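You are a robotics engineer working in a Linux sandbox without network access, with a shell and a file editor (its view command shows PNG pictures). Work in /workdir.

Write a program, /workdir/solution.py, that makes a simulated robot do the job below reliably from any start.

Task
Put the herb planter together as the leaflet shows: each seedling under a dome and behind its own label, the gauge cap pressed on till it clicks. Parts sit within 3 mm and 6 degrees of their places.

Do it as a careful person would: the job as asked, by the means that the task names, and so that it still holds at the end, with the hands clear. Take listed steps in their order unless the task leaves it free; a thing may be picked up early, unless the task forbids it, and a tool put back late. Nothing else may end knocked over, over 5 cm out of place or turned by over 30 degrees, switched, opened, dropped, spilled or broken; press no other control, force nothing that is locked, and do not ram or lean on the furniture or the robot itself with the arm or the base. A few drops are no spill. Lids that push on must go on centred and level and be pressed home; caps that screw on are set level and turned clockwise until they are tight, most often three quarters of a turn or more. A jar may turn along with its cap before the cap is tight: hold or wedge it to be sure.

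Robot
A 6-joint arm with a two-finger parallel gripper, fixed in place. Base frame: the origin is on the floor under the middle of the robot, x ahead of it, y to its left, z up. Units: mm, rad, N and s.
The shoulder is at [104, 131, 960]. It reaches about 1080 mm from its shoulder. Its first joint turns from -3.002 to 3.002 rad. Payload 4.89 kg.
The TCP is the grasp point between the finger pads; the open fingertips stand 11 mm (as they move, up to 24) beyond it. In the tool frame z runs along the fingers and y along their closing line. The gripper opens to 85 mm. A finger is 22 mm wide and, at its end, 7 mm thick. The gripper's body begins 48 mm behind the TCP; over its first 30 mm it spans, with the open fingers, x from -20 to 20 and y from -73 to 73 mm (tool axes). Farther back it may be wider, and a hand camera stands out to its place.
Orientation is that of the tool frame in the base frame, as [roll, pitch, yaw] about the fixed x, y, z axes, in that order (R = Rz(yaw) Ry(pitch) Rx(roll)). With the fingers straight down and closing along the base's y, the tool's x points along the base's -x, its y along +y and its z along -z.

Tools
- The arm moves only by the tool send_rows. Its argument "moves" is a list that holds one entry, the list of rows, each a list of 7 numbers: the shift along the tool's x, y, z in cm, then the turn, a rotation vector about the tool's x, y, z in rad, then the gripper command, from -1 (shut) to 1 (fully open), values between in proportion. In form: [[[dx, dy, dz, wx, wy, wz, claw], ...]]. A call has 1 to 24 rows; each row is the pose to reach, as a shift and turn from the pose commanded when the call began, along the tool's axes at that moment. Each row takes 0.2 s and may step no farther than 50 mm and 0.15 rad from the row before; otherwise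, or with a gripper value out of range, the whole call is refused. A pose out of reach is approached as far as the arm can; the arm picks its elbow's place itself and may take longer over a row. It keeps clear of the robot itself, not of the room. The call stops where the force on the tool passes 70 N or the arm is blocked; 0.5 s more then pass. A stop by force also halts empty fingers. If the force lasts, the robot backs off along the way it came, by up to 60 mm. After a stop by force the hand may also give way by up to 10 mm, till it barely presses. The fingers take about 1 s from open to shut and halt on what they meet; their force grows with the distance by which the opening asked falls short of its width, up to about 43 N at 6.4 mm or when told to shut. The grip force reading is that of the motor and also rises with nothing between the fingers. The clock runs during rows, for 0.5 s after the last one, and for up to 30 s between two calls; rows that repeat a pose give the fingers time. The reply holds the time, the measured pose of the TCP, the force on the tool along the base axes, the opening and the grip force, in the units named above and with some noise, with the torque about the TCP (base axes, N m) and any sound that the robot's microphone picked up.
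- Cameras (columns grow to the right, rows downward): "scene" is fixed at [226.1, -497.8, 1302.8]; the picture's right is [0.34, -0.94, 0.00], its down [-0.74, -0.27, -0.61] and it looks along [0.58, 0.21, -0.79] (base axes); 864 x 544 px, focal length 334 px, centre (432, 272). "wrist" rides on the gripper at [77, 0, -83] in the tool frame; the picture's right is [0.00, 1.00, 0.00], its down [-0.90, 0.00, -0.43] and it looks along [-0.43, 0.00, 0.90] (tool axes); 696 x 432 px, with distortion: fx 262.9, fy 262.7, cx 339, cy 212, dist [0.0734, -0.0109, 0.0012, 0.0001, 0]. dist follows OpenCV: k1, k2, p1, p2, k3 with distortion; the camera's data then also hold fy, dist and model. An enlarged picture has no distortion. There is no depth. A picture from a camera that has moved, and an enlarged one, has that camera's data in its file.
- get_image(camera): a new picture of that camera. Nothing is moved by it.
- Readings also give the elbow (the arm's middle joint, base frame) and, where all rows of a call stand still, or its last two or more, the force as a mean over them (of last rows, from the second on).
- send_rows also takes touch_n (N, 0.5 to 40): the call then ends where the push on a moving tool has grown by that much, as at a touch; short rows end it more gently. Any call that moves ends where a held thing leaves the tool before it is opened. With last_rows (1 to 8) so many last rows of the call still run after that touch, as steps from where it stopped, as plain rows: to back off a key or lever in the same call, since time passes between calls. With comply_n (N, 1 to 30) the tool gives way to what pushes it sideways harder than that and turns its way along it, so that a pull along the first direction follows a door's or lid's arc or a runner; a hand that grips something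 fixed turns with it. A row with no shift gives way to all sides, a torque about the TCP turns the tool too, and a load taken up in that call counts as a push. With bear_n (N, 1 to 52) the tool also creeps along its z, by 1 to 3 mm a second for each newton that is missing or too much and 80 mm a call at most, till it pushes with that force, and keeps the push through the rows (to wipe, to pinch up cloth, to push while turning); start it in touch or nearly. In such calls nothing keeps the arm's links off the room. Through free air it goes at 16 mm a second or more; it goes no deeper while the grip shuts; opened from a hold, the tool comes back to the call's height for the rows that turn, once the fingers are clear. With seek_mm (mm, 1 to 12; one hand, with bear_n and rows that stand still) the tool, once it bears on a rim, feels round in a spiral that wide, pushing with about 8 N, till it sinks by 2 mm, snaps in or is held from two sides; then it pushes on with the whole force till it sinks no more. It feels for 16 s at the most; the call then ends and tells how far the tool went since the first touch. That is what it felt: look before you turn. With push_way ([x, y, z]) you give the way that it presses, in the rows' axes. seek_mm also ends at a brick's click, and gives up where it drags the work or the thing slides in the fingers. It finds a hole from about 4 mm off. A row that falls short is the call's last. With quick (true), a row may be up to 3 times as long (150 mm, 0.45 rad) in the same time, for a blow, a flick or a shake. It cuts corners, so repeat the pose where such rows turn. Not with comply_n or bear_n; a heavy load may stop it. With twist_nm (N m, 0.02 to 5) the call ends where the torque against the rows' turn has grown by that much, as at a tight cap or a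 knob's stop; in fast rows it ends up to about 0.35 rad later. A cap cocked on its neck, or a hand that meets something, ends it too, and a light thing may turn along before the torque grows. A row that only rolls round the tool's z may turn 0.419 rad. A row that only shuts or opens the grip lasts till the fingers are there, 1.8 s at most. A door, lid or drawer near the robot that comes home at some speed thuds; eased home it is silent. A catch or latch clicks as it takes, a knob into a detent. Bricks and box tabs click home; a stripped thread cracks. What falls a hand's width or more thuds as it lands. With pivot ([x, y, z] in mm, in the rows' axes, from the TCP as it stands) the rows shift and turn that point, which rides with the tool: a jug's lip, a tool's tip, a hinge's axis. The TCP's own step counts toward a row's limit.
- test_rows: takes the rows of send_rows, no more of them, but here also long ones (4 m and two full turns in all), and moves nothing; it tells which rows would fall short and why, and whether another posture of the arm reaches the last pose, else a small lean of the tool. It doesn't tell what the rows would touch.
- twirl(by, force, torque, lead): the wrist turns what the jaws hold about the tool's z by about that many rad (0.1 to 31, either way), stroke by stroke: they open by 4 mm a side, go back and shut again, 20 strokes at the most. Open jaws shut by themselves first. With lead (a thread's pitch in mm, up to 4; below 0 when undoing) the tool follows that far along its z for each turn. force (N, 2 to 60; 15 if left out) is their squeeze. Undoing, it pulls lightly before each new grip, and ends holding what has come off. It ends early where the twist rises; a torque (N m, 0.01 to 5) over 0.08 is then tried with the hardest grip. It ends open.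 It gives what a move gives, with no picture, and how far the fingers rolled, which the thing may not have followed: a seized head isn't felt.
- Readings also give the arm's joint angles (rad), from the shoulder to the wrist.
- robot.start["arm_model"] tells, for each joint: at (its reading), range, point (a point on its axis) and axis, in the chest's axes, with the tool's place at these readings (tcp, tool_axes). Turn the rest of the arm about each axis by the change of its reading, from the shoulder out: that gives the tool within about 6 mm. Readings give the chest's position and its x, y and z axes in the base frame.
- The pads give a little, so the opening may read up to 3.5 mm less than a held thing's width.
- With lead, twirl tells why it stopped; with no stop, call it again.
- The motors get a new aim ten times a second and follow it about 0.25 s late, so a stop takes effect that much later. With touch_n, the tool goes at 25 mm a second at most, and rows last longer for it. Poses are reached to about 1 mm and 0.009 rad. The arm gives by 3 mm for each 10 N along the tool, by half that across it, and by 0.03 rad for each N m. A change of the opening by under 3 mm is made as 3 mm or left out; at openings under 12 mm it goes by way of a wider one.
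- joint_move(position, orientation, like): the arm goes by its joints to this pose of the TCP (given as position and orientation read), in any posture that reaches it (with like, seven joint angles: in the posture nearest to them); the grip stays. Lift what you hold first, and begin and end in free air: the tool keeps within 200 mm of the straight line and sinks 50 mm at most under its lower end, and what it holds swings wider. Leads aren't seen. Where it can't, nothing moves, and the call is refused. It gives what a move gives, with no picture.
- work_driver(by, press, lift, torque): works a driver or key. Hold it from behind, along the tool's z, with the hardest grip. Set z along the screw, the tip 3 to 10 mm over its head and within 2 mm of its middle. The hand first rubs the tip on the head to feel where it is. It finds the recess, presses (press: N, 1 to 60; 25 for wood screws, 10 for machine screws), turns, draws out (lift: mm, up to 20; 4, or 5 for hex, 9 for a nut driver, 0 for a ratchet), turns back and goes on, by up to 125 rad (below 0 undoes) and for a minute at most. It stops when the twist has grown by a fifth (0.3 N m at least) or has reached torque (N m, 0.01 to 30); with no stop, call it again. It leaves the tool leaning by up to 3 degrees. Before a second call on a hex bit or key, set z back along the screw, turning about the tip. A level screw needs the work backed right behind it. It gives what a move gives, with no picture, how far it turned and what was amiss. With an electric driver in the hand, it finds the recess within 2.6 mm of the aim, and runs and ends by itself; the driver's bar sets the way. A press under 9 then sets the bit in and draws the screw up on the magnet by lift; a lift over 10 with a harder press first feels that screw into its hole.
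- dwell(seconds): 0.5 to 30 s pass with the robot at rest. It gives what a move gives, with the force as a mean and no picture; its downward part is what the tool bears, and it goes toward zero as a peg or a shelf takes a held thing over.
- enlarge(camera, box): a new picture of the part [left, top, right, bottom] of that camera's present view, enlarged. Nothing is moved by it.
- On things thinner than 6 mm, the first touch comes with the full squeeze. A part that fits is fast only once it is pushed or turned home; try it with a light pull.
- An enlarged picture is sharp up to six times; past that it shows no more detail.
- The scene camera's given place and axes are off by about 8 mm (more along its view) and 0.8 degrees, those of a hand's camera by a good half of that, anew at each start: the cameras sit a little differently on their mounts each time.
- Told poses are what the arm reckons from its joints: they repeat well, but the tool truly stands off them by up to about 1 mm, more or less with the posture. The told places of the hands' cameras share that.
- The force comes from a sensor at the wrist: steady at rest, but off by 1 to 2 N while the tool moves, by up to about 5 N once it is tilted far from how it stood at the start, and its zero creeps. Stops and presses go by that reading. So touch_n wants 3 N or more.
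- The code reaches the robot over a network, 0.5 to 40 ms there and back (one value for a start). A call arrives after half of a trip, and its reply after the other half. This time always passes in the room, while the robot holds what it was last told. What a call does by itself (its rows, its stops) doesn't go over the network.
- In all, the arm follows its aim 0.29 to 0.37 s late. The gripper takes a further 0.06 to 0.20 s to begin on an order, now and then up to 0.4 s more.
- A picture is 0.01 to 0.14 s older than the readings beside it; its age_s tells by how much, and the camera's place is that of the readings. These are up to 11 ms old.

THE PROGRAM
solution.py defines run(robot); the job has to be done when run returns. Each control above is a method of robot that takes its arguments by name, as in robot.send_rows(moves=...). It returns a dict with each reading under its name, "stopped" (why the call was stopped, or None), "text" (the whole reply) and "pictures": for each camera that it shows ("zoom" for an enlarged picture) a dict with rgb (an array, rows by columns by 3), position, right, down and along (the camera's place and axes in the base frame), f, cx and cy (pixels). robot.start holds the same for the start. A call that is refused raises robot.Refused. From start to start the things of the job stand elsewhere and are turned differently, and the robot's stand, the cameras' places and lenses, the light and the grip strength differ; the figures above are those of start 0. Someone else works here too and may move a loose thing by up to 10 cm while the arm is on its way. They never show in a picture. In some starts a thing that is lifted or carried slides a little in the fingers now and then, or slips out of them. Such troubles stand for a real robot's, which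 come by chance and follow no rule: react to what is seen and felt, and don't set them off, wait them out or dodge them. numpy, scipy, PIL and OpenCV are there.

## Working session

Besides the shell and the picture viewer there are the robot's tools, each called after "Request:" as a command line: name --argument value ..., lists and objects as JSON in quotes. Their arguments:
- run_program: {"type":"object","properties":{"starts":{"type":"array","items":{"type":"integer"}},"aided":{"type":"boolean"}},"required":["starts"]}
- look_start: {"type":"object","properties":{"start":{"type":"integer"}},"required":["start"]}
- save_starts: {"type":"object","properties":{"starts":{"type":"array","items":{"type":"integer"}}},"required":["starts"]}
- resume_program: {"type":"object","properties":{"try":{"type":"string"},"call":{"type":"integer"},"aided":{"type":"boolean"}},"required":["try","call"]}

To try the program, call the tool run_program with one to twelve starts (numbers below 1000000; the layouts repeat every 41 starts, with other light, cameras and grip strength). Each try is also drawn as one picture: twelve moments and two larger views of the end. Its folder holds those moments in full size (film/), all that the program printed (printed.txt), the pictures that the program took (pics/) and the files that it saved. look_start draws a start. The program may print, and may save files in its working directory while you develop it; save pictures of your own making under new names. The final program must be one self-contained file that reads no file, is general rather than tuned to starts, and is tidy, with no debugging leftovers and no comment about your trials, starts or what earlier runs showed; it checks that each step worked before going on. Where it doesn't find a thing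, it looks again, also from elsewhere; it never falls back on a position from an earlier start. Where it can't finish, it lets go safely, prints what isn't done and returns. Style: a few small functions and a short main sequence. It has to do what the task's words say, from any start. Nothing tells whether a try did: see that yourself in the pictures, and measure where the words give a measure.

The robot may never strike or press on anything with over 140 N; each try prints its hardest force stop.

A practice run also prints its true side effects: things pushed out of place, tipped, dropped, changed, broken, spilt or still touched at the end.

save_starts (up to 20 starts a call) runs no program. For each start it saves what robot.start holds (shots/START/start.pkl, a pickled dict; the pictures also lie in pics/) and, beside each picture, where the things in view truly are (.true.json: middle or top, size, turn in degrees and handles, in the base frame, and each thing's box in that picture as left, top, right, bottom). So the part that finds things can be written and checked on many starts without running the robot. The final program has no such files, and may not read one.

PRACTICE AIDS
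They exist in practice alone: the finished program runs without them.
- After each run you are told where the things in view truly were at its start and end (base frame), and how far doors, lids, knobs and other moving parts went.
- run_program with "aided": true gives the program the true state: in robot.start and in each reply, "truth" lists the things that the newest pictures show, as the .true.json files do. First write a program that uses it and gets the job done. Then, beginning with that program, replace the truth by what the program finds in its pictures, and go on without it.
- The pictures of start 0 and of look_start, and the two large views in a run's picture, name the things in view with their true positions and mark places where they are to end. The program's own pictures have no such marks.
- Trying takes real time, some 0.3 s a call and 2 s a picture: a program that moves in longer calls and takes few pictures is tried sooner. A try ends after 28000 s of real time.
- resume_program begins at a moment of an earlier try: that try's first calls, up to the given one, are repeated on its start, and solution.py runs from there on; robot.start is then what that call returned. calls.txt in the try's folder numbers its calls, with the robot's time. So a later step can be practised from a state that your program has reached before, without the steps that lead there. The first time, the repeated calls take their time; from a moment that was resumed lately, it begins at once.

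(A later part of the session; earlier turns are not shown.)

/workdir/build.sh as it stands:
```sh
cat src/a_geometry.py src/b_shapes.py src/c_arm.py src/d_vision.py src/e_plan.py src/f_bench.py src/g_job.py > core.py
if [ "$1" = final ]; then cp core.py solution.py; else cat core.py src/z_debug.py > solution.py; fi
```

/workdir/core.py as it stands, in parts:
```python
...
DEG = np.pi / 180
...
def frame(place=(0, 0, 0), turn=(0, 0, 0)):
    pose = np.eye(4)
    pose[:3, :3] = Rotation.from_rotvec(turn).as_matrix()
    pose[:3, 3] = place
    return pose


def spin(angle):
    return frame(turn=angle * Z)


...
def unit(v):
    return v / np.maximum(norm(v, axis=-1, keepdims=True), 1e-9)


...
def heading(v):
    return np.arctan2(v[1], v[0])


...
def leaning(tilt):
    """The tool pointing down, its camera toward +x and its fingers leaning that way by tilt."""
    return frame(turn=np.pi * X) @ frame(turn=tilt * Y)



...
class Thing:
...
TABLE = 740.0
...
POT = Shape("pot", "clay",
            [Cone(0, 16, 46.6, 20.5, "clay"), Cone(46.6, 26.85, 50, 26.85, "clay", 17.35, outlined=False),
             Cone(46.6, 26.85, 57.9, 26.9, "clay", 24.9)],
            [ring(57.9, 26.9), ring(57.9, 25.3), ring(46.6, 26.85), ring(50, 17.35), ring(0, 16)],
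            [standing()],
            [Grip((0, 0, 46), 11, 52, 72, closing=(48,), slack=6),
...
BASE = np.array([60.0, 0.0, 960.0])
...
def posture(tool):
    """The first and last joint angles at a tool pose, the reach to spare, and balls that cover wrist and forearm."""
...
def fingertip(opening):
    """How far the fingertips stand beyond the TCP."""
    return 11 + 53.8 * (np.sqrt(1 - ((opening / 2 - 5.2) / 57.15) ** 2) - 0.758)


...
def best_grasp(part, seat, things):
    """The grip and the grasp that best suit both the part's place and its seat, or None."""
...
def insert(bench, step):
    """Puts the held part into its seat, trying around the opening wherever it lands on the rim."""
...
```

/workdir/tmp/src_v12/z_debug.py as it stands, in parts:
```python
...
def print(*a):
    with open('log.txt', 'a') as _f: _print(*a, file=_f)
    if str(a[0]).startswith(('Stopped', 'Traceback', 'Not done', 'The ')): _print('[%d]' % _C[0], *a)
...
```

Request:
run_program --starts '[139,140,141,150,153,136,146,147,148,152,134,145]' --aided true

```text
start 139: the program ran to its end; ended at 1057 s after 563 calls; force stops 0; side effects: none; picture: runs/069_start139/film.png
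truly, at the start (base frame, mm): planter deck middle [599.0, -207.0, 750.0], turned -139.0 degrees; planter pot middle [913.0, 7.0, 769.0], turned 55.0 degrees; basil seedling middle [912.0, -172.0, 791.0], turned -142.0 degrees; basil label middle [392.0, -729.0, 774.0], turned -133.0 degrees; seedling dome middle [425.0, -404.0, 777.0], turned -116.0 degrees; planter pot middle [823.0, -130.0, 769.0], turned 51.0 degrees; purple basil seedling middle [855.0, -216.0, 791.0], turned -142.0 degrees; purple basil label middle [494.0, -620.0, 774.0], turned -133.0 degrees; seedling dome middle [442.0, -591.0, 777.0], turned -132.0 degrees; planter pot middle [785.0, -403.0, 769.0], turned 102.0 degrees; chive seedling middle [968.0, -127.0, 794.0], turned -142.0 degrees; chive label middle [443.0, -675.0, 774.0], turned -133.0 degrees; seedling dome middle [331.0, -561.0, 777.0], turned -95.0 degrees; gauge tube middle [511.0, -684.0, 794.0], turned -133.0 degrees; gauge float middle [457.0, -742.0, 803.0], turned -133.0 degrees; gauge cap middle [474.0, -502.0, 752.0], turned 45.0 degrees
truly, at the end (base frame, mm): planter deck middle [632.0, -391.0, 808.0], turned -135.0 degrees; planter pot middle [615.0, -429.0, 786.0], turned -21.0 degrees; basil seedling middle [715.0, -326.0, 807.0], turned -164.0 degrees; basil label middle [680.0, -291.0, 828.0], turned -135.0 degrees; seedling dome middle [715.0, -327.0, 844.0], turned -91.0 degrees; planter pot middle [664.0, -378.0, 786.0], turned 47.0 degrees; purple basil seedling middle [664.0, -378.0, 807.0], turned -155.0 degrees; purple basil label middle [629.0, -342.0, 828.0], turned -135.0 degrees; seedling dome middle [664.0, -378.0, 844.0], turned -111.0 degrees; planter pot middle [715.0, -327.0, 786.0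], turned 133.0 degrees; chive seedling middle [614.0, -429.0, 810.0], turned -169.0 degrees; chive label middle [578.0, -393.0, 828.0], turned -135.0 degrees; seedling dome middle [614.0, -429.0, 844.0], turned -67.0 degrees; gauge tube middle [567.0, -477.0, 790.0], turned -113.0 degrees; gauge float middle [566.0, -478.0, 804.0], turned -122.0 degrees; gauge cap middle [567.0, -477.0, 853.0], turned -78.0 degrees
[45] Stopped short, as the deck is not where it was.
[563] The planter is put together.

start 140: the program ran to its end; ended at 651 s after 398 calls; force stops 0; side effects: none; picture: runs/069_start140/film.png
truly, at the start (base frame, mm): planter deck middle [580.0, -321.0, 750.0], turned -136.0 degrees; planter pot middle [959.0, -89.0, 769.0], turned 28.0 degrees; basil seedling middle [959.0, -283.0, 791.0], turned -124.0 degrees; basil label middle [452.0, -715.0, 774.0], turned -136.0 degrees; seedling dome middle [472.0, -529.0, 777.0], turned -150.0 degrees; planter pot middle [794.0, -97.0, 769.0], turned 5.0 degrees; purple basil seedling middle [919.0, -343.0, 791.0], turned -124.0 degrees; purple basil label middle [560.0, -612.0, 774.0], turned -136.0 degrees; seedling dome middle [343.0, -559.0, 777.0], turned -157.0 degrees; planter pot middle [872.0, -179.0, 769.0], turned 156.0 degrees; chive seedling middle [999.0, -223.0, 794.0], turned -124.0 degrees; chive label middle [506.0, -663.0, 774.0], turned -136.0 degrees; seedling dome middle [360.0, -658.0, 777.0], turned 163.0 degrees; gauge tube middle [574.0, -676.0, 794.0], turned -136.0 degrees; gauge float middle [516.0, -732.0, 803.0], turned -136.0 degrees; gauge cap middle [437.0, -443.0, 767.0], turned -148.0 degrees
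truly, at the end (base frame, mm): planter deck middle [668.0, -427.0, 808.0], turned -135.0 degrees; planter pot middle [649.0, -465.0, 786.0], turned -47.0 degrees; basil seedling middle [753.0, -362.0, 807.0], turned -171.0 degrees; basil label middle [716.0, -327.0, 828.0], turned -136.0 degrees; seedling dome middle [751.0, -362.0, 844.0], turned -125.0 degrees; planter pot middle [701.0, -414.0, 786.0], turned -50.0 degrees; purple basil seedling middle [701.0, -414.0, 807.0], turned -135.0 degrees; purple basil label middle [664.0, -379.0, 828.0], turned -136.0 degrees; seedling dome middle [701.0, -415.0, 844.0], turned -122.0 degrees; planter pot middle [752.0, -363.0, 786.0], turned 91.0 degrees; chive seedling middle [649.0, -465.0, 810.0], turned -145.0 degrees; chive label middle [613.0, -428.0, 828.0], turned -136.0 degrees; seedling dome middle [649.0, -465.0, 844.0], turned -162.0 degrees; gauge tube middle [601.0, -513.0, 790.0], turned -121.0 degrees; gauge float middle [601.0, -513.0, 804.0], turned -121.0 degrees; gauge cap middle [601.0, -513.0, 853.0], turned -123.0 degrees
[398] The planter is put together.

start 141: the program ran to its end; ended at 663 s after 403 calls; force stops 0; side effects: none; picture: runs/069_start141/film.png
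truly, at the start (base frame, mm): planter deck middle [673.0, -156.0, 750.0], turned -137.0 degrees; planter pot middle [951.0, 65.0, 769.0], turned -19.0 degrees; basil seedling middle [1020.0, -144.0, 791.0], turned -142.0 degrees; basil label middle [488.0, -550.0, 774.0], turned -136.0 degrees; seedling dome middle [552.0, -397.0, 777.0], turned -121.0 degrees; planter pot middle [869.0, -326.0, 769.0], turned -13.0 degrees; purple basil seedling middle [964.0, -188.0, 791.0], turned -142.0 degrees; purple basil label middle [596.0, -446.0, 774.0], turned -136.0 degrees; seedling dome middle [421.0, -413.0, 777.0], turned -133.0 degrees; planter pot middle [853.0, -23.0, 769.0], turned -33.0 degrees; chive seedling middle [1077.0, -99.0, 794.0], turned -142.0 degrees; chive label middle [542.0, -498.0, 774.0], turned -136.0 degrees; seedling dome middle [358.0, -455.0, 777.0], turned -137.0 degrees; gauge tube middle [610.0, -511.0, 794.0], turned -136.0 degrees; gauge float middle [552.0, -566.0, 803.0], turned -136.0 degrees; gauge cap middle [462.0, -319.0, 752.0], turned 7.0 degrees
truly, at the end (base frame, mm): planter deck middle [739.0, -287.0, 808.0], turned -135.0 degrees; planter pot middle [721.0, -326.0, 786.0], turned -102.0 degrees; basil seedling middle [822.0, -222.0, 807.0], turned -164.0 degrees; basil label middle [786.0, -188.0, 828.0], turned -135.0 degrees; seedling dome middle [822.0, -223.0, 844.0], turned -96.0 degrees; planter pot middle [822.0, -223.0, 786.0], turned 13.0 degrees; purple basil seedling middle [771.0, -276.0, 807.0], turned -155.0 degrees; purple basil label middle [736.0, -238.0, 828.0], turned -135.0 degrees; seedling dome middle [771.0, -275.0, 844.0], turned -107.0 degrees; planter pot middle [771.0, -275.0, 786.0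], turned -29.0 degrees; chive seedling middle [721.0, -326.0, 810.0], turned -173.0 degrees; chive label middle [685.0, -289.0, 828.0], turned -135.0 degrees; seedling dome middle [721.0, -326.0, 844.0], turned -102.0 degrees; gauge tube middle [673.0, -372.0, 790.0], turned -161.0 degrees; gauge float middle [673.0, -372.0, 804.0], turned -121.0 degrees; gauge cap middle [673.0, -372.0, 853.0], turned 136.0 degrees
[403] The planter is put together.

start 150: the program ran to its end; ended at 716 s after 418 calls; force stops 0; side effects: none; picture: runs/069_start150/film.png
truly, at the start (base frame, mm): planter deck middle [489.0, -278.0, 750.0], turned -135.0 degrees; planter pot middle [743.0, -108.0, 769.0], turned -57.0 degrees; basil seedling middle [902.0, -199.0, 791.0], turned -133.0 degrees; basil label middle [375.0, -704.0, 774.0], turned -140.0 degrees; seedling dome middle [461.0, -492.0, 777.0], turned -139.0 degrees; planter pot middle [695.0, -28.0, 769.0], turned -85.0 degrees; purple basil seedling middle [853.0, -252.0, 791.0], turned -133.0 degrees; purple basil label middle [490.0, -608.0, 774.0], turned -140.0 degrees; seedling dome middle [389.0, -576.0, 777.0], turned -136.0 degrees; planter pot middle [847.0, -21.0, 769.0], turned 97.0 degrees; chive seedling middle [951.0, -146.0, 794.0], turned -133.0 degrees; chive label middle [432.0, -656.0, 774.0], turned -140.0 degrees; seedling dome middle [298.0, -510.0, 777.0], turned -104.0 degrees; gauge tube middle [499.0, -674.0, 794.0], turned -140.0 degrees; gauge float middle [438.0, -725.0, 803.0], turned -140.0 degrees; gauge cap middle [342.0, -399.0, 752.0], turned 70.0 degrees
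truly, at the end (base frame, mm): planter deck middle [594.0, -355.0, 808.0], turned -135.0 degrees; planter pot middle [677.0, -292.0, 786.0], turned -42.0 degrees; basil seedling middle [678.0, -292.0, 807.0], turned -157.0 degrees; basil label middle [641.0, -255.0, 828.0], turned -135.0 degrees; seedling dome middle [677.0, -293.0, 844.0], turned -83.0 degrees; planter pot middle [626.0, -342.0, 786.0], turned -81.0 degrees; purple basil seedling middle [626.0, -343.0, 807.0], turned -151.0 degrees; purple basil label middle [591.0, -306.0, 828.0], turned -135.0 degrees; seedling dome middle [625.0, -342.0, 844.0], turned -110.0 degrees; planter pot middle [576.0, -394.0, 786.0], turned 32.0 degrees; chive seedling middle [576.0, -394.0, 810.0], turned -160.0 degrees; chive label middle [540.0, -357.0, 828.0], turned -135.0 degrees; seedling dome middle [576.0, -394.0, 844.0], turned -69.0 degrees; gauge tube middle [527.0, -442.0, 790.0], turned -116.0 degrees; gauge float middle [527.0, -442.0, 804.0], turned -125.0 degrees; gauge cap middle [527.0, -442.0, 853.0], turned -68.0 degrees
[418] The planter is put together.

start 153: the program ran to its end; ended at 778 s after 464 calls; force stops 0; side effects: none; picture: runs/069_start153/film.png
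truly, at the start (base frame, mm): planter deck middle [649.0, -168.0, 750.0], turned -136.0 degrees; planter pot middle [964.0, -89.0, 769.0], turned -51.0 degrees; basil seedling middle [1053.0, -142.0, 791.0], turned -149.0 degrees; basil label middle [473.0, -589.0, 774.0], turned -149.0 degrees; seedling dome middle [550.0, -401.0, 777.0], turned -112.0 degrees; planter pot middle [808.0, 23.0, 769.0], turned 125.0 degrees; purple basil seedling middle [992.0, -179.0, 791.0], turned -149.0 degrees; purple basil label middle [601.0, -513.0, 774.0], turned -149.0 degrees; seedling dome middle [481.0, -467.0, 777.0], turned -141.0 degrees; planter pot middle [842.0, -59.0, 769.0], turned 46.0 degrees; chive seedling middle [1115.0, -104.0, 794.0], turned -149.0 degrees; chive label middle [537.0, -551.0, 774.0], turned -149.0 degrees; seedling dome middle [398.0, -552.0, 777.0], turned -122.0 degrees; gauge tube middle [600.0, -579.0, 794.0], turned -149.0 degrees; gauge float middle [531.0, -620.0, 803.0], turned -149.0 degrees; gauge cap middle [502.0, -277.0, 767.0], turned -120.0 degrees
truly, at the end (base frame, mm): planter deck middle [738.0, -285.0, 808.0], turned -135.0 degrees; planter pot middle [770.0, -272.0, 786.0], turned -45.0 degrees; basil seedling middle [820.0, -222.0, 807.0], turned -170.0 degrees; basil label middle [785.0, -186.0, 828.0], turned -135.0 degrees; seedling dome middle [821.0, -222.0, 844.0], turned -87.0 degrees; planter pot middle [720.0, -323.0, 786.0], turned 51.0 degrees; purple basil seedling middle [770.0, -272.0, 807.0], turned -174.0 degrees; purple basil label middle [735.0, -236.0, 828.0], turned -135.0 degrees; seedling dome middle [770.0, -273.0, 844.0], turned -116.0 degrees; planter pot middle [821.0, -222.0, 786.0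], turned 59.0 degrees; chive seedling middle [719.0, -323.0, 810.0], turned -172.0 degrees; chive label middle [684.0, -288.0, 828.0], turned -135.0 degrees; seedling dome middle [720.0, -323.0, 844.0], turned -87.0 degrees; gauge tube middle [672.0, -373.0, 790.0], turned -171.0 degrees; gauge float middle [672.0, -372.0, 804.0], turned -138.0 degrees; gauge cap middle [672.0, -373.0, 853.0], turned -107.0 degrees
[464] The planter is put together.

start 136: the program ran to its end; ended at 677 s after 290 calls; force stops 0; side effects: none; picture: runs/069_start136/film.png
truly, at the start (base frame, mm): planter deck middle [606.0, -295.0, 750.0], turned -137.0 degrees; planter pot middle [1064.0, -25.0, 769.0], turned -63.0 degrees; basil seedling middle [901.0, -183.0, 791.0], turned -128.0 degrees; basil label middle [438.0, -722.0, 774.0], turned -129.0 degrees; seedling dome middle [528.0, -511.0, 777.0], turned -159.0 degrees; planter pot middle [1038.0, -289.0, 769.0], turned 131.0 degrees; purple basil seedling middle [857.0, -240.0, 791.0], turned -128.0 degrees; purple basil label middle [532.0, -605.0, 774.0], turned -129.0 degrees; seedling dome middle [462.0, -572.0, 777.0], turned -120.0 degrees; planter pot middle [770.0, -133.0, 769.0], turned 57.0 degrees; chive seedling middle [946.0, -127.0, 794.0], turned -128.0 degrees; chive label middle [485.0, -664.0, 774.0], turned -129.0 degrees; seedling dome middle [373.0, -508.0, 777.0], turned -132.0 degrees; gauge tube middle [553.0, -668.0, 794.0], turned -129.0 degrees; gauge float middle [503.0, -730.0, 803.0], turned -129.0 degrees; gauge cap middle [403.0, -429.0, 752.0], turned 127.0 degrees
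truly, at the end (base frame, mm): planter deck middle [703.0, -392.0, 808.0], turned -135.0 degrees; planter pot middle [1064.0, -25.0, 769.0], turned -63.0 degrees; basil seedling middle [901.0, -183.0, 791.0], turned -128.0 degrees; basil label middle [438.0, -722.0, 774.0], turned -129.0 degrees; seedling dome middle [528.0, -511.0, 777.0], turned -159.0 degrees; planter pot middle [1125.0, -309.0, 769.0], turned 130.0 degrees; purple basil label middle [532.0, -605.0, 774.0], turned -129.0 degrees; seedling dome middle [462.0, -572.0, 777.0], turned -120.0 degrees; planter pot middle [785.0, -329.0, 786.0], turned 74.0 degrees; chive seedling middle [946.0, -127.0, 794.0], turned -128.0 degrees; chive label middle [485.0, -664.0, 774.0], turned -129.0 degrees; seedling dome middle [373.0, -508.0, 777.0], turned -132.0 degrees; gauge tube middle [553.0, -668.0, 794.0], turned -129.0 degrees; gauge float middle [503.0, -730.0, 803.0], turned -129.0 degrees; gauge cap middle [403.0, -429.0, 752.0], turned 127.0 degrees; seedling holder middle [901.0, -183.0, 754.0], turned -128.0 degrees
[83] Stopped short, as the pot is not where it was.
[125] Stopped short, as the fingers cannot get to a part.
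[166] Stopped short, as the fingers cannot get to a part.
[207] Stopped short, as the fingers cannot get to a part.
[248] Stopped short, as the fingers cannot get to a part.
[289] Stopped short, as the fingers cannot get to a part.
[290] Not done: middle pot, right pot, basil seedling, purple basil seedling, chive seedling, gauge tube, gauge float, gauge cap, left dome, middle dome, right dome, basil label, purple basil label, chive label, the cap's click.

start 146: the program ran to its end; ended at 654 s after 406 calls; force stops 0; side effects: none; picture: runs/069_start146/film.png
truly, at the start (base frame, mm): planter deck middle [600.0, -209.0, 750.0], turned -130.0 degrees; planter pot middle [866.0, -67.0, 769.0], turned 103.0 degrees; basil seedling middle [966.0, -154.0, 791.0], turned -120.0 degrees; basil label middle [471.0, -647.0, 774.0], turned -124.0 degrees; seedling dome middle [527.0, -443.0, 777.0], turned -145.0 degrees; planter pot middle [832.0, 45.0, 769.0], turned -20.0 degrees; purple basil seedling middle [930.0, -216.0, 791.0], turned -120.0 degrees; purple basil label middle [556.0, -524.0, 774.0], turned -124.0 degrees; seedling dome middle [437.0, -476.0, 777.0], turned -145.0 degrees; planter pot middle [872.0, -314.0, 769.0], turned 68.0 degrees; chive seedling middle [1001.0, -91.0, 794.0], turned -120.0 degrees; chive label middle [514.0, -586.0, 774.0], turned -124.0 degrees; seedling dome middle [362.0, -439.0, 777.0], turned -141.0 degrees; gauge tube middle [583.0, -584.0, 794.0], turned -124.0 degrees; gauge float middle [537.0, -650.0, 803.0], turned -124.0 degrees; gauge cap middle [442.0, -341.0, 767.0], turned -142.0 degrees
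truly, at the end (base frame, mm): planter deck middle [703.0, -322.0, 808.0], turned -135.0 degrees; planter pot middle [736.0, -309.0, 786.0], turned 38.0 degrees; basil seedling middle [787.0, -259.0, 807.0], turned -155.0 degrees; basil label middle [751.0, -222.0, 828.0], turned -136.0 degrees; seedling dome middle [787.0, -259.0, 844.0], turned -111.0 degrees; planter pot middle [684.0, -360.0, 786.0], turned -85.0 degrees; purple basil seedling middle [736.0, -309.0, 807.0], turned -137.0 degrees; purple basil label middle [700.0, -273.0, 828.0], turned -136.0 degrees; seedling dome middle [736.0, -310.0, 844.0], turned -120.0 degrees; planter pot middle [787.0, -259.0, 786.0], turned 94.0 degrees; chive seedling middle [684.0, -361.0, 810.0], turned -151.0 degrees; chive label middle [649.0, -323.0, 828.0], turned -136.0 degrees; seedling dome middle [684.0, -360.0, 844.0], turned -116.0 degrees; gauge tube middle [638.0, -408.0, 790.0], turned -101.0 degrees; gauge float middle [637.0, -407.0, 804.0], turned -101.0 degrees; gauge cap middle [638.0, -408.0, 853.0], turned -147.0 degrees
[406] The planter is put together.

start 147: the program ran to its end; ended at 1097 s after 616 calls; force stops 0; side effects: none; picture: runs/069_start147/film.png
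truly, at the start (base frame, mm): planter deck middle [596.0, -286.0, 750.0], turned -128.0 degrees; planter pot middle [858.0, -198.0, 769.0], turned -85.0 degrees; basil seedling middle [892.0, -377.0, 791.0], turned -144.0 degrees; basil label middle [385.0, -794.0, 774.0], turned -146.0 degrees; seedling dome middle [403.0, -467.0, 777.0], turned -147.0 degrees; planter pot middle [763.0, -101.0, 769.0], turned 27.0 degrees; purple basil seedling middle [834.0, -418.0, 791.0], turned -144.0 degrees; purple basil label middle [510.0, -711.0, 774.0], turned -146.0 degrees; seedling dome middle [436.0, -634.0, 777.0], turned -134.0 degrees; planter pot middle [1052.0, -179.0, 769.0], turned 76.0 degrees; chive seedling middle [951.0, -335.0, 794.0], turned -144.0 degrees; chive label middle [447.0, -752.0, 774.0], turned -146.0 degrees; seedling dome middle [308.0, -681.0, 777.0], turned -148.0 degrees; gauge tube middle [512.0, -777.0, 794.0], turned -146.0 degrees; gauge float middle [445.0, -821.0, 803.0], turned -146.0 degrees; gauge cap middle [438.0, -531.0, 767.0], turned -139.0 degrees
truly, at the end (base frame, mm): planter deck middle [632.0, -462.0, 808.0], turned -135.0 degrees; planter pot middle [714.0, -399.0, 786.0], turned -60.0 degrees; basil seedling middle [715.0, -399.0, 807.0], turned -177.0 degrees; basil label middle [681.0, -362.0, 828.0], turned -135.0 degrees; seedling dome middle [714.0, -399.0, 844.0], turned -124.0 degrees; planter pot middle [665.0, -448.0, 786.0], turned -38.0 degrees; purple basil seedling middle [664.0, -449.0, 807.0], turned -153.0 degrees; purple basil label middle [629.0, -413.0, 828.0], turned -135.0 degrees; seedling dome middle [664.0, -448.0, 844.0], turned -112.0 degrees; planter pot middle [614.0, -499.0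, 786.0], turned 12.0 degrees; chive seedling middle [614.0, -498.0, 810.0], turned -171.0 degrees; chive label middle [578.0, -464.0, 828.0], turned -135.0 degrees; seedling dome middle [613.0, -499.0, 844.0], turned -120.0 degrees; gauge tube middle [565.0, -548.0, 790.0], turned -135.0 degrees; gauge float middle [566.0, -549.0, 804.0], turned -137.0 degrees; gauge cap middle [565.0, -548.0, 853.0], turned -131.0 degrees
[138] Stopped short, as the basil seedling is not seen in the fingers.
[205] Stopped short, as the basil seedling is not seen in the fingers.
[616] The planter is put together.

start 148: the program ran to its end; ended at 768 s after 444 calls; force stops 0; side effects: none; picture: runs/069_start148/film.png
truly, at the start (base frame, mm): planter deck middle [483.0, -256.0, 750.0], turned -139.0 degrees; planter pot middle [837.0, -19.0, 769.0], turned -77.0 degrees; basil seedling middle [882.0, -151.0, 791.0], turned -131.0 degrees; basil label middle [366.0, -632.0, 774.0], turned -149.0 degrees; seedling dome middle [411.0, -487.0, 777.0], turned -140.0 degrees; planter pot middle [794.0, -100.0, 769.0], turned 30.0 degrees; purple basil seedling middle [835.0, -205.0, 791.0], turned -131.0 degrees; purple basil label middle [495.0, -555.0, 774.0], turned -149.0 degrees; seedling dome middle [273.0, -467.0, 777.0], turned -113.0 degrees; planter pot middle [654.0, -134.0, 769.0], turned 20.0 degrees; chive seedling middle [930.0, -97.0, 794.0], turned -131.0 degrees; chive label middle [430.0, -594.0, 774.0], turned -149.0 degrees; seedling dome middle [329.0, -552.0, 777.0], turned -99.0 degrees; gauge tube middle [493.0, -621.0, 794.0], turned -149.0 degrees; gauge float middle [425.0, -662.0, 803.0], turned -149.0 degrees; gauge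 cap middle [375.0, -435.0, 752.0], turned 151.0 degrees
truly, at the end (base frame, mm): planter deck middle [597.0, -356.0, 808.0], turned -135.0 degrees; planter pot middle [579.0, -396.0, 786.0], turned -151.0 degrees; basil seedling middle [681.0, -293.0, 807.0], turned -154.0 degrees; basil label middle [645.0, -257.0, 828.0], turned -135.0 degrees; seedling dome middle [680.0, -293.0, 844.0], turned -105.0 degrees; planter pot middle [629.0, -344.0, 786.0], turned 46.0 degrees; purple basil seedling middle [630.0, -344.0, 807.0], turned -153.0 degrees; purple basil label middle [593.0, -307.0, 828.0], turned -135.0 degrees; seedling dome middle [578.0, -397.0, 844.0], turned -78.0 degrees; planter pot middle [681.0, -293.0, 786.0], turned 46.0 degrees; chive seedling middle [579.0, -396.0, 810.0], turned -159.0 degrees; chive label middle [543.0, -358.0, 828.0], turned -135.0 degrees; seedling dome middle [629.0, -345.0, 844.0], turned -64.0 degrees; gauge tube middle [530.0, -443.0, 790.0], turned -127.0 degrees; gauge float middle [530.0, -443.0, 804.0], turned -125.0 degrees; gauge cap middle [530.0, -443.0, 853.0], turned 130.0 degrees
[444] The planter is put together.

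start 152: the program ran to its end; ended at 973 s after 550 calls; force stops 0; side effects: none; picture: runs/069_start152/film.png
truly, at the start (base frame, mm): planter deck middle [554.0, -235.0, 750.0], turned -130.0 degrees; planter pot middle [908.0, 104.0, 769.0], turned -80.0 degrees; basil seedling middle [941.0, -269.0, 791.0], turned -135.0 degrees; basil label middle [450.0, -693.0, 774.0], turned -128.0 degrees; seedling dome middle [504.0, -520.0, 777.0], turned -124.0 degrees; planter pot middle [775.0, -158.0, 769.0], turned -104.0 degrees; purple basil seedling middle [890.0, -320.0, 791.0], turned -135.0 degrees; purple basil label middle [542.0, -575.0, 774.0], turned -128.0 degrees; seedling dome middle [464.0, -458.0, 777.0], turned -122.0 degrees; planter pot middle [808.0, -401.0, 769.0], turned 86.0 degrees; chive seedling middle [992.0, -218.0, 794.0], turned -135.0 degrees; chive label middle [496.0, -634.0, 774.0], turned -128.0 degrees; seedling dome middle [413.0, -600.0, 777.0], turned -168.0 degrees; gauge tube middle [565.0, -637.0, 794.0], turned -128.0 degrees; gauge float middle [516.0, -700.0, 803.0], turned -128.0 degrees; gauge cap middle [368.0, -399.0, 767.0], turned -170.0 degrees
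truly, at the end (base frame, mm): planter deck middle [668.0, -356.0, 808.0], turned -135.0 degrees; planter pot middle [649.0, -394.0, 786.0], turned -166.0 degrees; basil seedling middle [751.0, -293.0, 807.0], turned -157.0 degrees; basil label middle [716.0, -256.0, 828.0], turned -135.0 degrees; seedling dome middle [701.0, -343.0, 844.0], turned -100.0 degrees; planter pot middle [751.0, -293.0, 786.0], turned -84.0 degrees; purple basil seedling middle [701.0, -345.0, 807.0], turned -138.0 degrees; purple basil label middle [665.0, -307.0, 828.0], turned -135.0 degrees; seedling dome middle [750.0, -294.0, 844.0], turned -97.0 degrees; planter pot middle [701.0, -344.0, 786.0], turned 45.0 degrees; chive seedling middle [648.0, -395.0, 810.0], turned -165.0 degrees; chive label middle [614.0, -358.0, 828.0], turned -135.0 degrees; seedling dome middle [649.0, -394.0, 844.0], turned -143.0 degrees; gauge tube middle [602.0, -442.0, 790.0], turned -144.0 degrees; gauge float middle [601.0, -441.0, 804.0], turned -120.0 degrees; gauge cap middle [602.0, -442.0, 853.0], turned -168.0 degrees
[62] Stopped short, as the pot is not where it was.
[550] The planter is put together.

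start 134: the program ran to its end; ended at 764 s after 447 calls; force stops 0; side effects: none; picture: runs/069_start134/film.png
truly, at the start (base frame, mm): planter deck middle [554.0, -341.0, 750.0], turned -136.0 degrees; planter pot middle [787.0, -499.0, 769.0], turned -161.0 degrees; basil seedling middle [935.0, -248.0, 791.0], turned -139.0 degrees; basil label middle [418.0, -707.0, 774.0], turned -138.0 degrees; seedling dome middle [483.0, -539.0, 777.0], turned -145.0 degrees; planter pot middle [1055.0, -362.0, 769.0], turned 89.0 degrees; purple basil seedling middle [881.0, -295.0, 791.0], turned -139.0 degrees; purple basil label middle [529.0, -606.0, 774.0], turned -138.0 degrees; seedling dome middle [422.0, -616.0, 777.0], turned -140.0 degrees; planter pot middle [841.0, -204.0, 769.0], turned 68.0 degrees; chive seedling middle [990.0, -201.0, 794.0], turned -139.0 degrees; chive label middle [474.0, -656.0, 774.0], turned -138.0 degrees; seedling dome middle [315.0, -660.0, 777.0], turned -144.0 degrees; gauge tube middle [541.0, -671.0, 794.0], turned -138.0 degrees; gauge float middle [482.0, -725.0, 803.0], turned -138.0 degrees; gauge cap middle [390.0, -442.0, 767.0], turned -145.0 degrees
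truly, at the end (base frame, mm): planter deck middle [667.0, -427.0, 808.0], turned -135.0 degrees; planter pot middle [749.0, -363.0, 786.0], turned -121.0 degrees; basil seedling middle [750.0, -363.0, 807.0], turned -170.0 degrees; basil label middle [715.0, -327.0, 828.0], turned -135.0 degrees; seedling dome middle [749.0, -364.0, 844.0], turned -121.0 degrees; planter pot middle [648.0, -465.0, 786.0], turned 83.0 degrees; purple basil seedling middle [700.0, -413.0, 807.0], turned -151.0 degrees; purple basil label middle [664.0, -378.0, 828.0], turned -135.0 degrees; seedling dome middle [701.0, -414.0, 844.0], turned -115.0 degrees; planter pot middle [701.0, -413.0, 786.0], turned 2.0 degrees; chive seedling middle [648.0, -465.0, 810.0], turned -163.0 degrees; chive label middle [614.0, -429.0, 828.0], turned -135.0 degrees; seedling dome middle [649.0, -465.0, 844.0], turned -109.0 degrees; gauge tube middle [600.0, -513.0, 790.0], turned -152.0 degrees; gauge float middle [600.0, -513.0, 804.0], turned -123.0 degrees; gauge cap middle [600.0, -513.0, 853.0], turned -171.0 degrees
[379] Stopped short, as the chive label slipped out of the fingers.
[447] The planter is put together.

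start 145: the program ran to its end; ended at 729 s after 441 calls; force stops 0; side effects: none; picture: runs/069_start145/film.png
truly, at the start (base frame, mm): planter deck middle [536.0, -149.0, 750.0], turned -86.0 degrees; planter pot middle [521.0, 186.0, 769.0], turned 165.0 degrees; basil seedling middle [744.0, 168.0, 791.0], turned -87.0 degrees; basil label middle [726.0, -550.0, 774.0], turned -88.0 degrees; seedling dome middle [633.0, -346.0, 777.0], turned -103.0 degrees; planter pot middle [532.0, 99.0, 769.0], turned 150.0 degrees; purple basil seedling middle [748.0, 96.0, 791.0], turned -87.0 degrees; purple basil label middle [720.0, -400.0, 774.0], turned -88.0 degrees; seedling dome middle [634.0, -422.0, 777.0], turned -93.0 degrees; planter pot middle [860.0, 248.0, 769.0], turned -167.0 degrees; chive seedling middle [741.0, 240.0, 794.0], turned -87.0 degrees; chive label middle [723.0, -475.0, 774.0], turned -88.0 degrees; seedling dome middle [562.0, -511.0, 777.0], turned -120.0 degrees; gauge tube middle [778.0, -432.0, 794.0], turned -88.0 degrees; gauge float middle [781.0, -512.0, 803.0], turned -88.0 degrees; gauge cap middle [505.0, -367.0, 752.0], turned 129.0 degrees
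truly, at the end (base frame, mm): planter deck middle [674.0, -130.0, 808.0], turned -90.0 degrees; planter pot middle [688.0, -98.0, 786.0], turned 115.0 degrees; basil seedling middle [687.0, -26.0, 807.0], turned -77.0 degrees; basil label middle [636.0, -26.0, 828.0], turned -90.0 degrees; seedling dome middle [688.0, -26.0, 844.0], turned -83.0 degrees; planter pot middle [687.0, -26.0, 786.0], turned 100.0 degrees; purple basil seedling middle [688.0, -97.0, 807.0], turned -106.0 degrees; purple basil label middle [636.0, -98.0, 828.0], turned -90.0 degrees; seedling dome middle [688.0, -97.0, 844.0], turned -62.0 degrees; planter pot middle [688.0, -170.0, 786.0], turned 153.0 degrees; chive seedling middle [688.0, -170.0, 810.0], turned -128.0 degrees; chive label middle [637.0, -170.0, 828.0], turned -90.0 degrees; seedling dome middle [689.0, -171.0, 844.0], turned -90.0 degrees; gauge tube middle [689.0, -238.0, 790.0], turned -90.0 degrees; gauge float middle [688.0, -238.0, 804.0], turned -81.0 degrees; gauge cap middle [689.0, -238.0, 853.0], turned -159.0 degrees
[441] The planter is put together.
```

```bash
cd /workdir && sed -n '/PLACE middle pot/,$p' runs/069_start136/log.txt | cut -c1-200 | head -50; grep -h 'GAUGE\|STRAIGHTEN\|SHORT' runs/069_*/log.txt | cut -c1-170 | head -70
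```

```text
PLACE middle pot call 77 t 145.3
   track pot [1038.5 -289.8  740. ]  moved [ 0.4 -1.5  0. ] m0.76 #11  ERR [ 0.6 -0.8] 0.0 tilt 0
   track pot [1038.5 -289.8  740. ]  moved [0. 0. 0.] m0.00 #12 FAIL ERR [-86.4  19.2] 0.0 tilt 0
Stopped short, as the pot is not where it was.
   strays pot call 109 137s [1125. -308.  768.]/0.71 [1120. -305.  772.]/0.63 [1150. -320.  771.]/0.50 [1079. -273.  829.]/0.00 [1163. -311.  767.]/0.36 [1161. -335.  760.]/0.34
   examine pot [1124.8 -308.4  769. ] m0.72 -> [1125.4 -309.4  769. ] tilt 0 m0.82 #13 50s ERR [ 0.4 -0.4] 0.0 tilt 0
survey 242s mount [1.7 4.7 7.1] [ 4.8  0.  -5.9] wb [ 98.7  99.6 101.7]
  > gauge tube [ 553.9 -667.9  794. ] 0.0  0.71
  > pot [1062.9  -24.7  769. ] 0.0  0.70
  > chive seedling [ 945.4 -126.2  792. ] 0.0  0.59
  > basil seedling [ 900.9 -183.5  789. ] 0.0  0.55
  > purple basil seedling [ 856.9 -239.8  789. ] 0.0  0.57
  > purple basil label [ 532.  -605.1  774. ] -128.4  0.55
  > basil label [ 438.3 -722.5  774. ] 51.5  0.51
  > dome [ 462.2 -572.5  777. ] 0.0  0.53
  > chive label [ 485.8 -663.8  774. ] 52.3  0.36
  > dome [ 373.8 -509.3  777. ] 0.0  0.45
  > dome [ 528.8 -511.4  777. ] 0.0  0.52
  > gauge float [ 504.5 -731.1  802.6] 0.0  0.48
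  > gauge cap [ 402.7 -429.1  751.7] 28.1 lying 0.41
  > pot [1125.4 -309.4  769. ] -0.3  0.82
  > trough [ 703.2 -392.1  774.6] -134.8  0.75
PLACE middle pot call 117 t 222.9
   examine pot [1125.4 -309.4  769. ] m0.82 -> [1125.1 -309.3  769. ] tilt 0 m0.82 #14 46s ERR [ 0.1 -0.3] 0.0 tilt 0
  TURN ABOUT pot
  DRAG pot err [1125.1 -309.3  769. ] -> [1016.2 -351.3  921.3] [ 0.6  0.1 -0.8] [0.5, 1.1, 0.6] call 125
Stopped short, as the fingers cannot get to a part.
   strays pot call 150 125s [1126. -308.  767.]/0.65 [1117. -296.  778.]/0.39 [1144. -327.  771.]/0.35 [1089. -262.  826.]/0.00 [1064. -227.  858.]/0.00 [1148. -350.  733.]/0.00
   examine pot [1125.8 -308.4  767. ] m0.65 -> [1125.4 -309.4  769. ] tilt 0 m0.82 #15 48s ERR [ 0.4 -0.4] 0.0 tilt 0
survey 218s mount [1.7 4.7 7.1] [ 4.8  0.  -5.9] wb [ 98.7  99.6 101.7]
  > gauge tube [ 554.7 -668.3  794. ] 0.0  0.67
  > pot [1063.2  -23.8  769. ] 0.0  0.68
  > chive seedling [ 945.4 -126.   792. ] 0.0  0.58
  > basil seedling [ 901.3 -182.9  789. ] 0.0  0.55
  > purple basil seedling [ 857.2 -239.8  789. ] 0.0  0.57
  > purple basil label [ 532.3 -605.2  774. ] -127.1  0.51
  > basil label [ 438.5 -721.7  774. ] 52.2  0.48
  > dome [ 462.1 -572.3  777. ] 0.0  0.48
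  > chive label [ 485. -664.  774.] 53.8  0.46
  > dome [ 373.6 -508.8  777. ] 0.0  0.47
  > dome [ 528.7 -511.4  777. ] 0.0  0.44
  > gauge float [ 505.1 -729.5  802.6] 0.0  0.37
  > gauge cap [ 403.  -428.9  751.7] 27.7 lying 0.42
  > pot [1125.4 -309.4  769. ] 0.1  0.82
  > trough [ 703.2 -392.1  774.6] -134.8  0.75
PLACE middle pot call 158 t 328.6
   examine pot [1125.4 -309.4  769. ] m0.82 -> [1125.3 -309.3  769. ] tilt 0 m0.83 #16 25s ERR [ 0.3 -0.3] 0.0 tilt 0
  TURN ABOUT pot
  DRAG pot err [1125.3 -309.3  769. ] -> [1016.3 -351.2  921.5] [ 0.6  0.2 -0.8] [-0.1, 0.6, 0.2] call 166
Stopped short, as the fingers cannot get to a part.
   GAUGE [-0.3 -0.5 -0.5] tilt 0.3 m0.60 ERR [-1.1  0.8] -0.5 tilt 0 | tube ERR [-1.   0.1] 0.0 tilt 0 call 257
   GAUGE [-0.  -0.2 -1.7] tilt 0.4 m0.59 ERR [-1.   1.3] -0.7 tilt 0 | tube ERR [-0.9  1. ] 0.0 tilt 0 call 275
   GAUGE [ 0.4 -0.7 -1.7] tilt 0.2 m0.61 ERR [-1.1  1.3] -0.7 tilt 0 | tube ERR [-0.5  1. ] 0.0 tilt 0 call 447
   GAUGE [ 0.1 -0.2  0.1] tilt 1.2 m0.58 ERR [-0.5  1.1] 0.1 tilt 1 | tube ERR [-1.4 -0.1] 0.0 tilt 1 call 373
   GAUGE [-1.   0.2 -1.4] tilt 0.4 m0.59 ERR [-0.3  0.5] -0.4 tilt 0 | tube ERR [-1.2 -0.1] 0.0 tilt 0 call 395
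   GAUGE [-1.2  0.5 -1. ] tilt 0.1 m0.60 ERR [-1.   0.9] -0.0 tilt 0 | tube ERR [-2.2  0.3] 0.0 tilt 0 call 563
   GAUGE [-0.  -0.3 -0.4] tilt 0.4 m0.61 ERR [0.9 0.3] -0.4 tilt 0 | tube ERR [ 1. -0.] 0.0 tilt 0 call 257
   GAUGE [ 0.1 -0.3 -1.5] tilt 0.2 m0.62 ERR [1.  0.1] -0.5 tilt 0 | tube ERR [ 1.2 -0.1] 0.0 tilt 0 call 277
   GAUGE [ 0.2 -0.1 -1.5] tilt 0.3 m0.62 ERR [ 1. -0.] -0.5 tilt 0 | tube ERR [ 1.2 -0. ] 0.0 tilt 0 call 398
   GAUGE [-0.3  0.1 -0.4] tilt 0.1 m0.60 ERR [-0.3 -0.2] -0.4 tilt 0 | tube ERR [-0.6 -1.4] 0.0 tilt 0 call 262
   GAUGE [-0.8  0.1 -1.4] tilt 0.2 m0.60 ERR [ 0.1 -1.1] -0.4 tilt 0 | tube ERR [-0.6 -1.6] 0.0 tilt 0 call 281
   GAUGE [-0.7  0.  -1.5] tilt 0.1 m0.61 ERR [-0.1 -1. ] -0.5 tilt 0 | tube ERR [-0.7 -1.5] 0.0 tilt 0 call 403
   GAUGE [-0.1 -1.9 -0.1] tilt 3.2 m0.59 ERR [0.2 0.4] -0.1 tilt 3 | tube ERR [-0.9 -0.7] -0.0 tilt 3 call 260
  STRAIGHTEN gauge cap [-1.9  0.1 -0.1] tilt 3.2 ERR [0.2 0.4] -0.1 tilt 3 call 260
   GAUGE [-0.1 -1.2  0.1] tilt 2.2 m0.59 ERR [0.  0.5] 0.1 tilt 2 | tube ERR [-0.8 -0.7] -0.0 tilt 2 call 280
  STRAIGHTEN gauge cap [-1.2  0.1  0.1] tilt 2.2 ERR [0.  0.5] 0.1 tilt 2 call 280
   GAUGE [-0.2 -0.  -0.1] tilt 0.9 m0.59 ERR [0.3 0.5] -0.1 tilt 1 | tube ERR [-0.6 -0.8] -0.0 tilt 1 call 300
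   GAUGE [-0.7  0.7 -1.1] tilt 0.2 m0.59 ERR [0. 0.] -0.1 tilt 0 | tube ERR [-0.7 -0.7] -0.0 tilt 0 call 320
   GAUGE [-0.3  0.7 -1.6] tilt 0.3 m0.59 ERR [-0.2 -0. ] -0.6 tilt 0 | tube ERR [-0.9 -0.5] 0.0 tilt 0 call 441
   GAUGE [-0.6  0.4  0.7] tilt 0.4 m0.62 ERR [ 0.4 -0.6] 0.7 tilt 0 | tube ERR [-0.4 -0.8] 0.0 tilt 0 call 263
   GAUGE [-0.7  0.5 -0.7] tilt 0.1 m0.64 ERR [ 0.1 -1.1] 0.3 tilt 0 | tube ERR [-0.8 -1.3] 0.0 tilt 0 call 285
   GAUGE [-0.6  0.6 -0.5] tilt 0.0 m0.63 ERR [ 0.1 -1.1] 0.5 tilt 0 | tube ERR [-0.9 -1.2] 0.0 tilt 0 call 406
   GAUGE [-0.3 -1.1 -0.3] tilt 0.3 m0.57 ERR [1.1 0.3] -0.3 tilt 0 | tube ERR [ 1.5 -0.7] 0.0 tilt 0 call 429
   GAUGE [-0.3 -1.  -0.9] tilt 0.5 m0.58 ERR [1.1 0.4] 0.1 tilt 0 | tube ERR [ 1.5 -0.6] 0.0 tilt 0 call 449
   GAUGE [ 0.3 -0.6 -1.2] tilt 0.4 m0.58 ERR [1.4 0.3] -0.2 tilt 0 | tube ERR [2.  0.1] 0.0 tilt 0 call 616
   GAUGE [1.  0.6 0.2] tilt 0.4 m0.57 ERR [-0.1  0.6] 0.2 tilt 0 | tube ERR [0.1 0.8] -0.0 tilt 0 call 302
   GAUGE [ 0.6  0.4 -1.1] tilt 0.3 m0.56 ERR [ 0.6 -0.3] -0.1 tilt 0 | tube ERR [0.7 0.4] -0.0 tilt 0 call 321
   GAUGE [ 0.4  0.3 -1.1] tilt 0.3 m0.56 ERR [ 0.4 -0.2] -0.1 tilt 0 | tube ERR [0.4 0.2] 0.0 tilt 0 call 444
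   GAUGE [ 0.9 -0.2  0.2] tilt 0.3 m0.60 ERR [-0.6 -0.6] 0.2 tilt 0 | tube ERR [ 0.1 -0.2] 0.0 tilt 0 call 277
   GAUGE [ 0.7 -0.2 -1. ] tilt 0.3 m0.59 ERR [-0.6 -0.6] 0.0 tilt 0 | tube ERR [ 0.  -0.3] 0.0 tilt 0 call 296
   GAUGE [ 1.  -0.3 -1.3] tilt 0.3 m0.60 ERR [-0.5 -0.6] -0.3 tilt 0 | tube ERR [ 0.3 -0.1] 0.0 tilt 0 call 418
   GAUGE [-1.  -1.2  0.2] tilt 0.1 m0.60 ERR [ 0.2 -0.6] 0.2 tilt 0 | tube ERR [ 0.2 -2.2] 0.0 tilt 0 call 361
   GAUGE [-0.7 -0.4 -0.9] tilt 0.1 m0.61 ERR [-0.5 -0.2] 0.1 tilt 0 | tube ERR [-0.8 -1.1] 0.0 tilt 0 call 383
   GAUGE [-0.4 -0.9 -1.1] tilt 0.2 m0.59 ERR [-0.5 -0.2] -0.1 tilt 0 | tube ERR [-0.2 -1.2] 0.0 tilt 0 call 550
   GAUGE [-0.8 -4.1  0.3] tilt 4.8 m0.59 ERR [-0.4  1.4] 1.4 tilt 5 | tube ERR [-2.2  1.8] 0.0 tilt 5 call 262
  STRAIGHTEN gauge cap [-2.3  3.5  0.3] tilt 4.8 ERR [-0.4  1.4] 1.4 tilt 5 call 262
   GAUGE [-1.1 -3.1  0.1] tilt 3.6 m0.60 ERR [-0.2  1.6] 0.2 tilt 4 | tube ERR [-1.8  1.6] 0.0 tilt 4 call 282
  STRAIGHTEN gauge cap [-1.4  3.   0.1] tilt 3.6 ERR [-0.2  1.6] 0.2 tilt 4 call 282
   GAUGE [-1.  -1.6  0.4] tilt 2.2 m0.58 ERR [-0.4  1.5] 0.4 tilt 2 | tube ERR [-1.1  1.6] 0.0 tilt 2 call 302
  STRAIGHTEN gauge cap [-0.4  1.8  0.4] tilt 2.2 ERR [-0.4  1.5] 0.4 tilt 2 call 302
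   GAUGE [-0.  -1.5  0.2] tilt 2.1 m0.58 ERR [-0.1  1.2] 0.2 tilt 2 | tube ERR [-1.1  2. ] 0.0 tilt 2 call 322
   GAUGE [-0.2  0.3 -1. ] tilt 0.5 m0.59 ERR [0.2 1.9] -0.0 tilt 1 | tube ERR [-1.2  1.8] 0.0 tilt 1 call 343
   GAUGE [ 0.   0.7 -1.3] tilt 0.2 m0.58 ERR [0.  1.9] -0.3 tilt 0 | tube ERR [-0.5  2.4] 0.0 tilt 0 call 464
```

View /workdir/runs/069_start136/film.png

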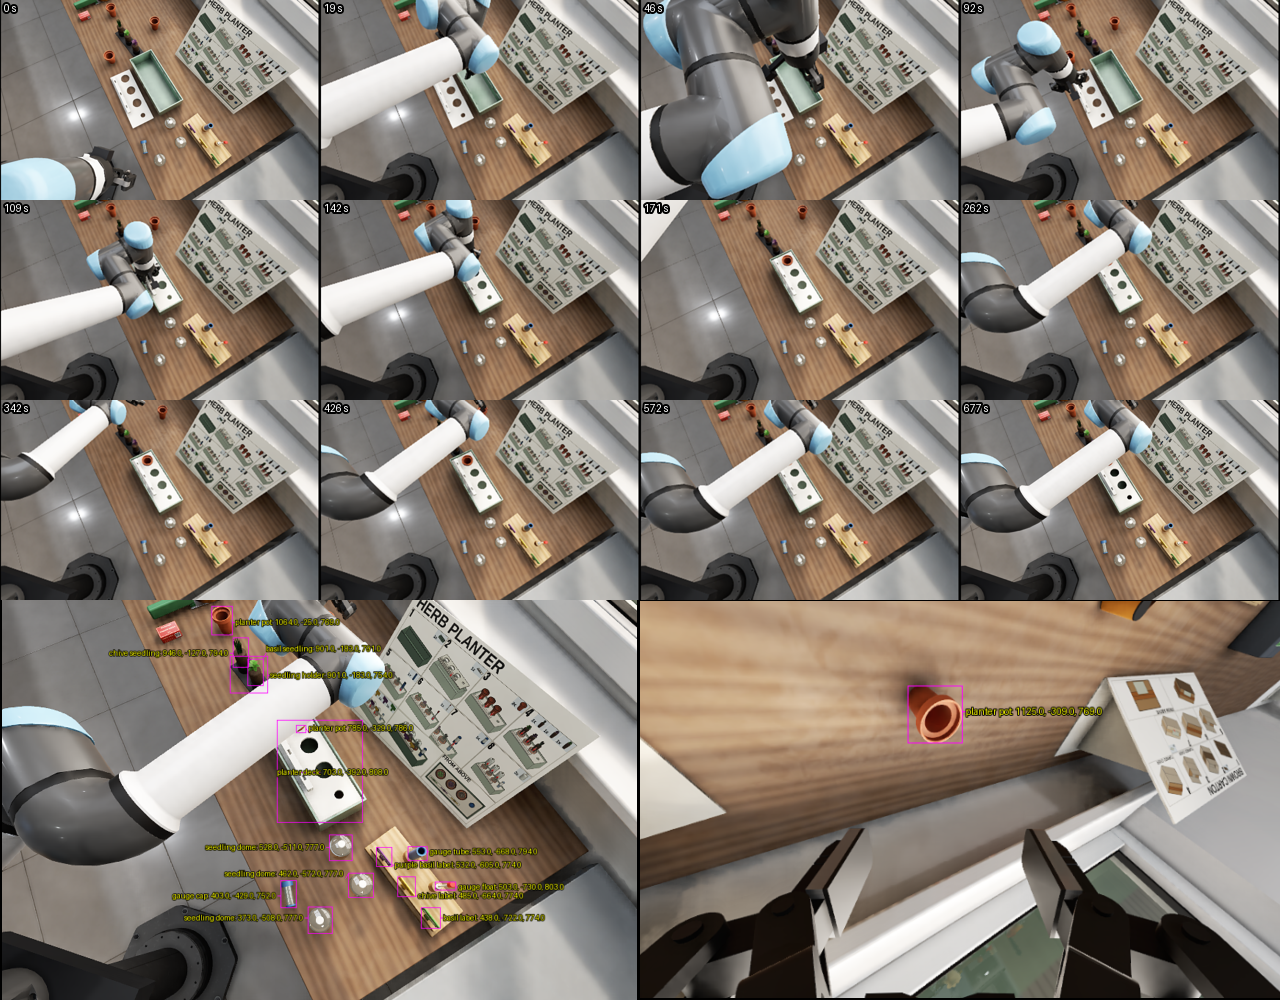

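```bash
cd /workdir && cat exp.sh res.sh; ls runs/069_start136/state_*; cat > tmp/r1.py <<'E'
import sys; sys.path.insert(0,'/workdir')
from core import *
c=np.array([1125.3,-309.3,740.]); out=unit((c-BASE)*(1,1,0)); print(norm((c-BASE)[:2]))
for op in (0,52,72):
  for z in (798,790,770,750):
    best=[]
    for tilt in range(40,91,5):
      for aside in range(-10,31,5):
        for flip in (0,1):
          for r in range(1130,1000,-1):
            tip=BASE*(1,1,0)+r*out+z*Z
            tool=frame(tip)@spin(heading(out)+aside*DEG+flip*np.pi)@leaning((1-2*flip)*tilt*DEG)@frame(-fingertip(op)*Z)
            if posture(tool).spare>0: best.append((r,tilt,aside,flip)); break
    print(op,z,sorted(best)[-3:])
# farthest graspable pot
for r in range(1040,1110,5):
    p=Thing(POT,frame(BASE*(1,1,0)+r*out+TABLE*Z))
    ch=best_grasp(p,frame((700,-100,740)),[])
    print(r, ch and (ch[0].wide, round(np.degrees(np.arccos(-ch[1][2,2])))))
E
python tmp/r1.py; grep -h "FAIL ERR" runs/0[3-6]*/log.txt | awk '{print $2,$3}' | sort | uniq -c | sort -rn | head -20
```

```text
sh res.sh $1 $2; cat $3 >> solution.py
sh build.sh; (echo -n "_STATE = "; cat runs/$1/state_$2.txt; echo) >> solution.py
runs/069_start136/state_109.txt
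runs/069_start136/state_117.txt
runs/069_start136/state_150.txt
runs/069_start136/state_158.txt
runs/069_start136/state_191.txt
runs/069_start136/state_199.txt
runs/069_start136/state_232.txt
runs/069_start136/state_240.txt
runs/069_start136/state_273.txt
runs/069_start136/state_281.txt
runs/069_start136/state_41.txt
runs/069_start136/state_58.txt
runs/069_start136/state_77.txt
1109.2928287877821
0 798 [(1098, 65, 5, 1), (1099, 60, 0, 1), (1099, 60, 5, 1)]
0 790 [(1097, 65, 5, 1), (1098, 60, 0, 1), (1098, 60, 5, 1)]
0 770 [(1094, 55, 0, 1), (1095, 60, 0, 1), (1095, 60, 5, 1)]
0 750 [(1090, 55, 5, 1), (1091, 60, 0, 1), (1091, 60, 5, 1)]
52 798 [(1095, 65, 5, 1), (1096, 60, 0, 1), (1096, 60, 5, 1)]
52 790 [(1094, 65, 0, 1), (1095, 60, 0, 1), (1095, 60, 5, 1)]
52 770 [(1090, 65, 0, 1), (1091, 60, 5, 1), (1092, 60, 0, 1)]
52 750 [(1087, 55, 5, 1), (1088, 60, 0, 1), (1088, 60, 5, 1)]
72 798 [(1090, 65, 5, 1), (1091, 60, 5, 1), (1092, 60, 0, 1)]
72 790 [(1089, 65, 5, 1), (1090, 60, 0, 1), (1090, 60, 5, 1)]
72 770 [(1086, 55, 5, 1), (1087, 60, 0, 1), (1087, 60, 5, 1)]
72 750 [(1083, 55, 5, 1), (1083, 60, 0, 1), (1083, 60, 5, 1)]
1040 (72, 35)
1045 (72, 40)
1050 (72, 40)
1055 (72, 40)
1060 (72, 45)
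1065 (72, 45)
1070 (72, 50)
1075 (72, 50)
1080 (72, 55)
1085 (72, 60)
1090 (61, 55)
1095 None
1100 None
1105 None
      7 pot [
      6 dome [
      6 deck [
      4 gauge tube
      4 foot(tool) [-5.
      3 foot(tool) [-3.
      3 chive seedling
      2 purple basil
      2 foot(tool) [0.
      2 foot(tool) [-8.
      2 foot(tool) [-4.
      2 foot(tool) [-1.
      1 pot [893.2
      1 pot [808.4
      1 pot [1052.
      1 pot [1042.1
      1 pot [1038.5
      1 foot(tool) [18.
      1 foot(tool) [17.
      1 foot(tool) [-7.
```

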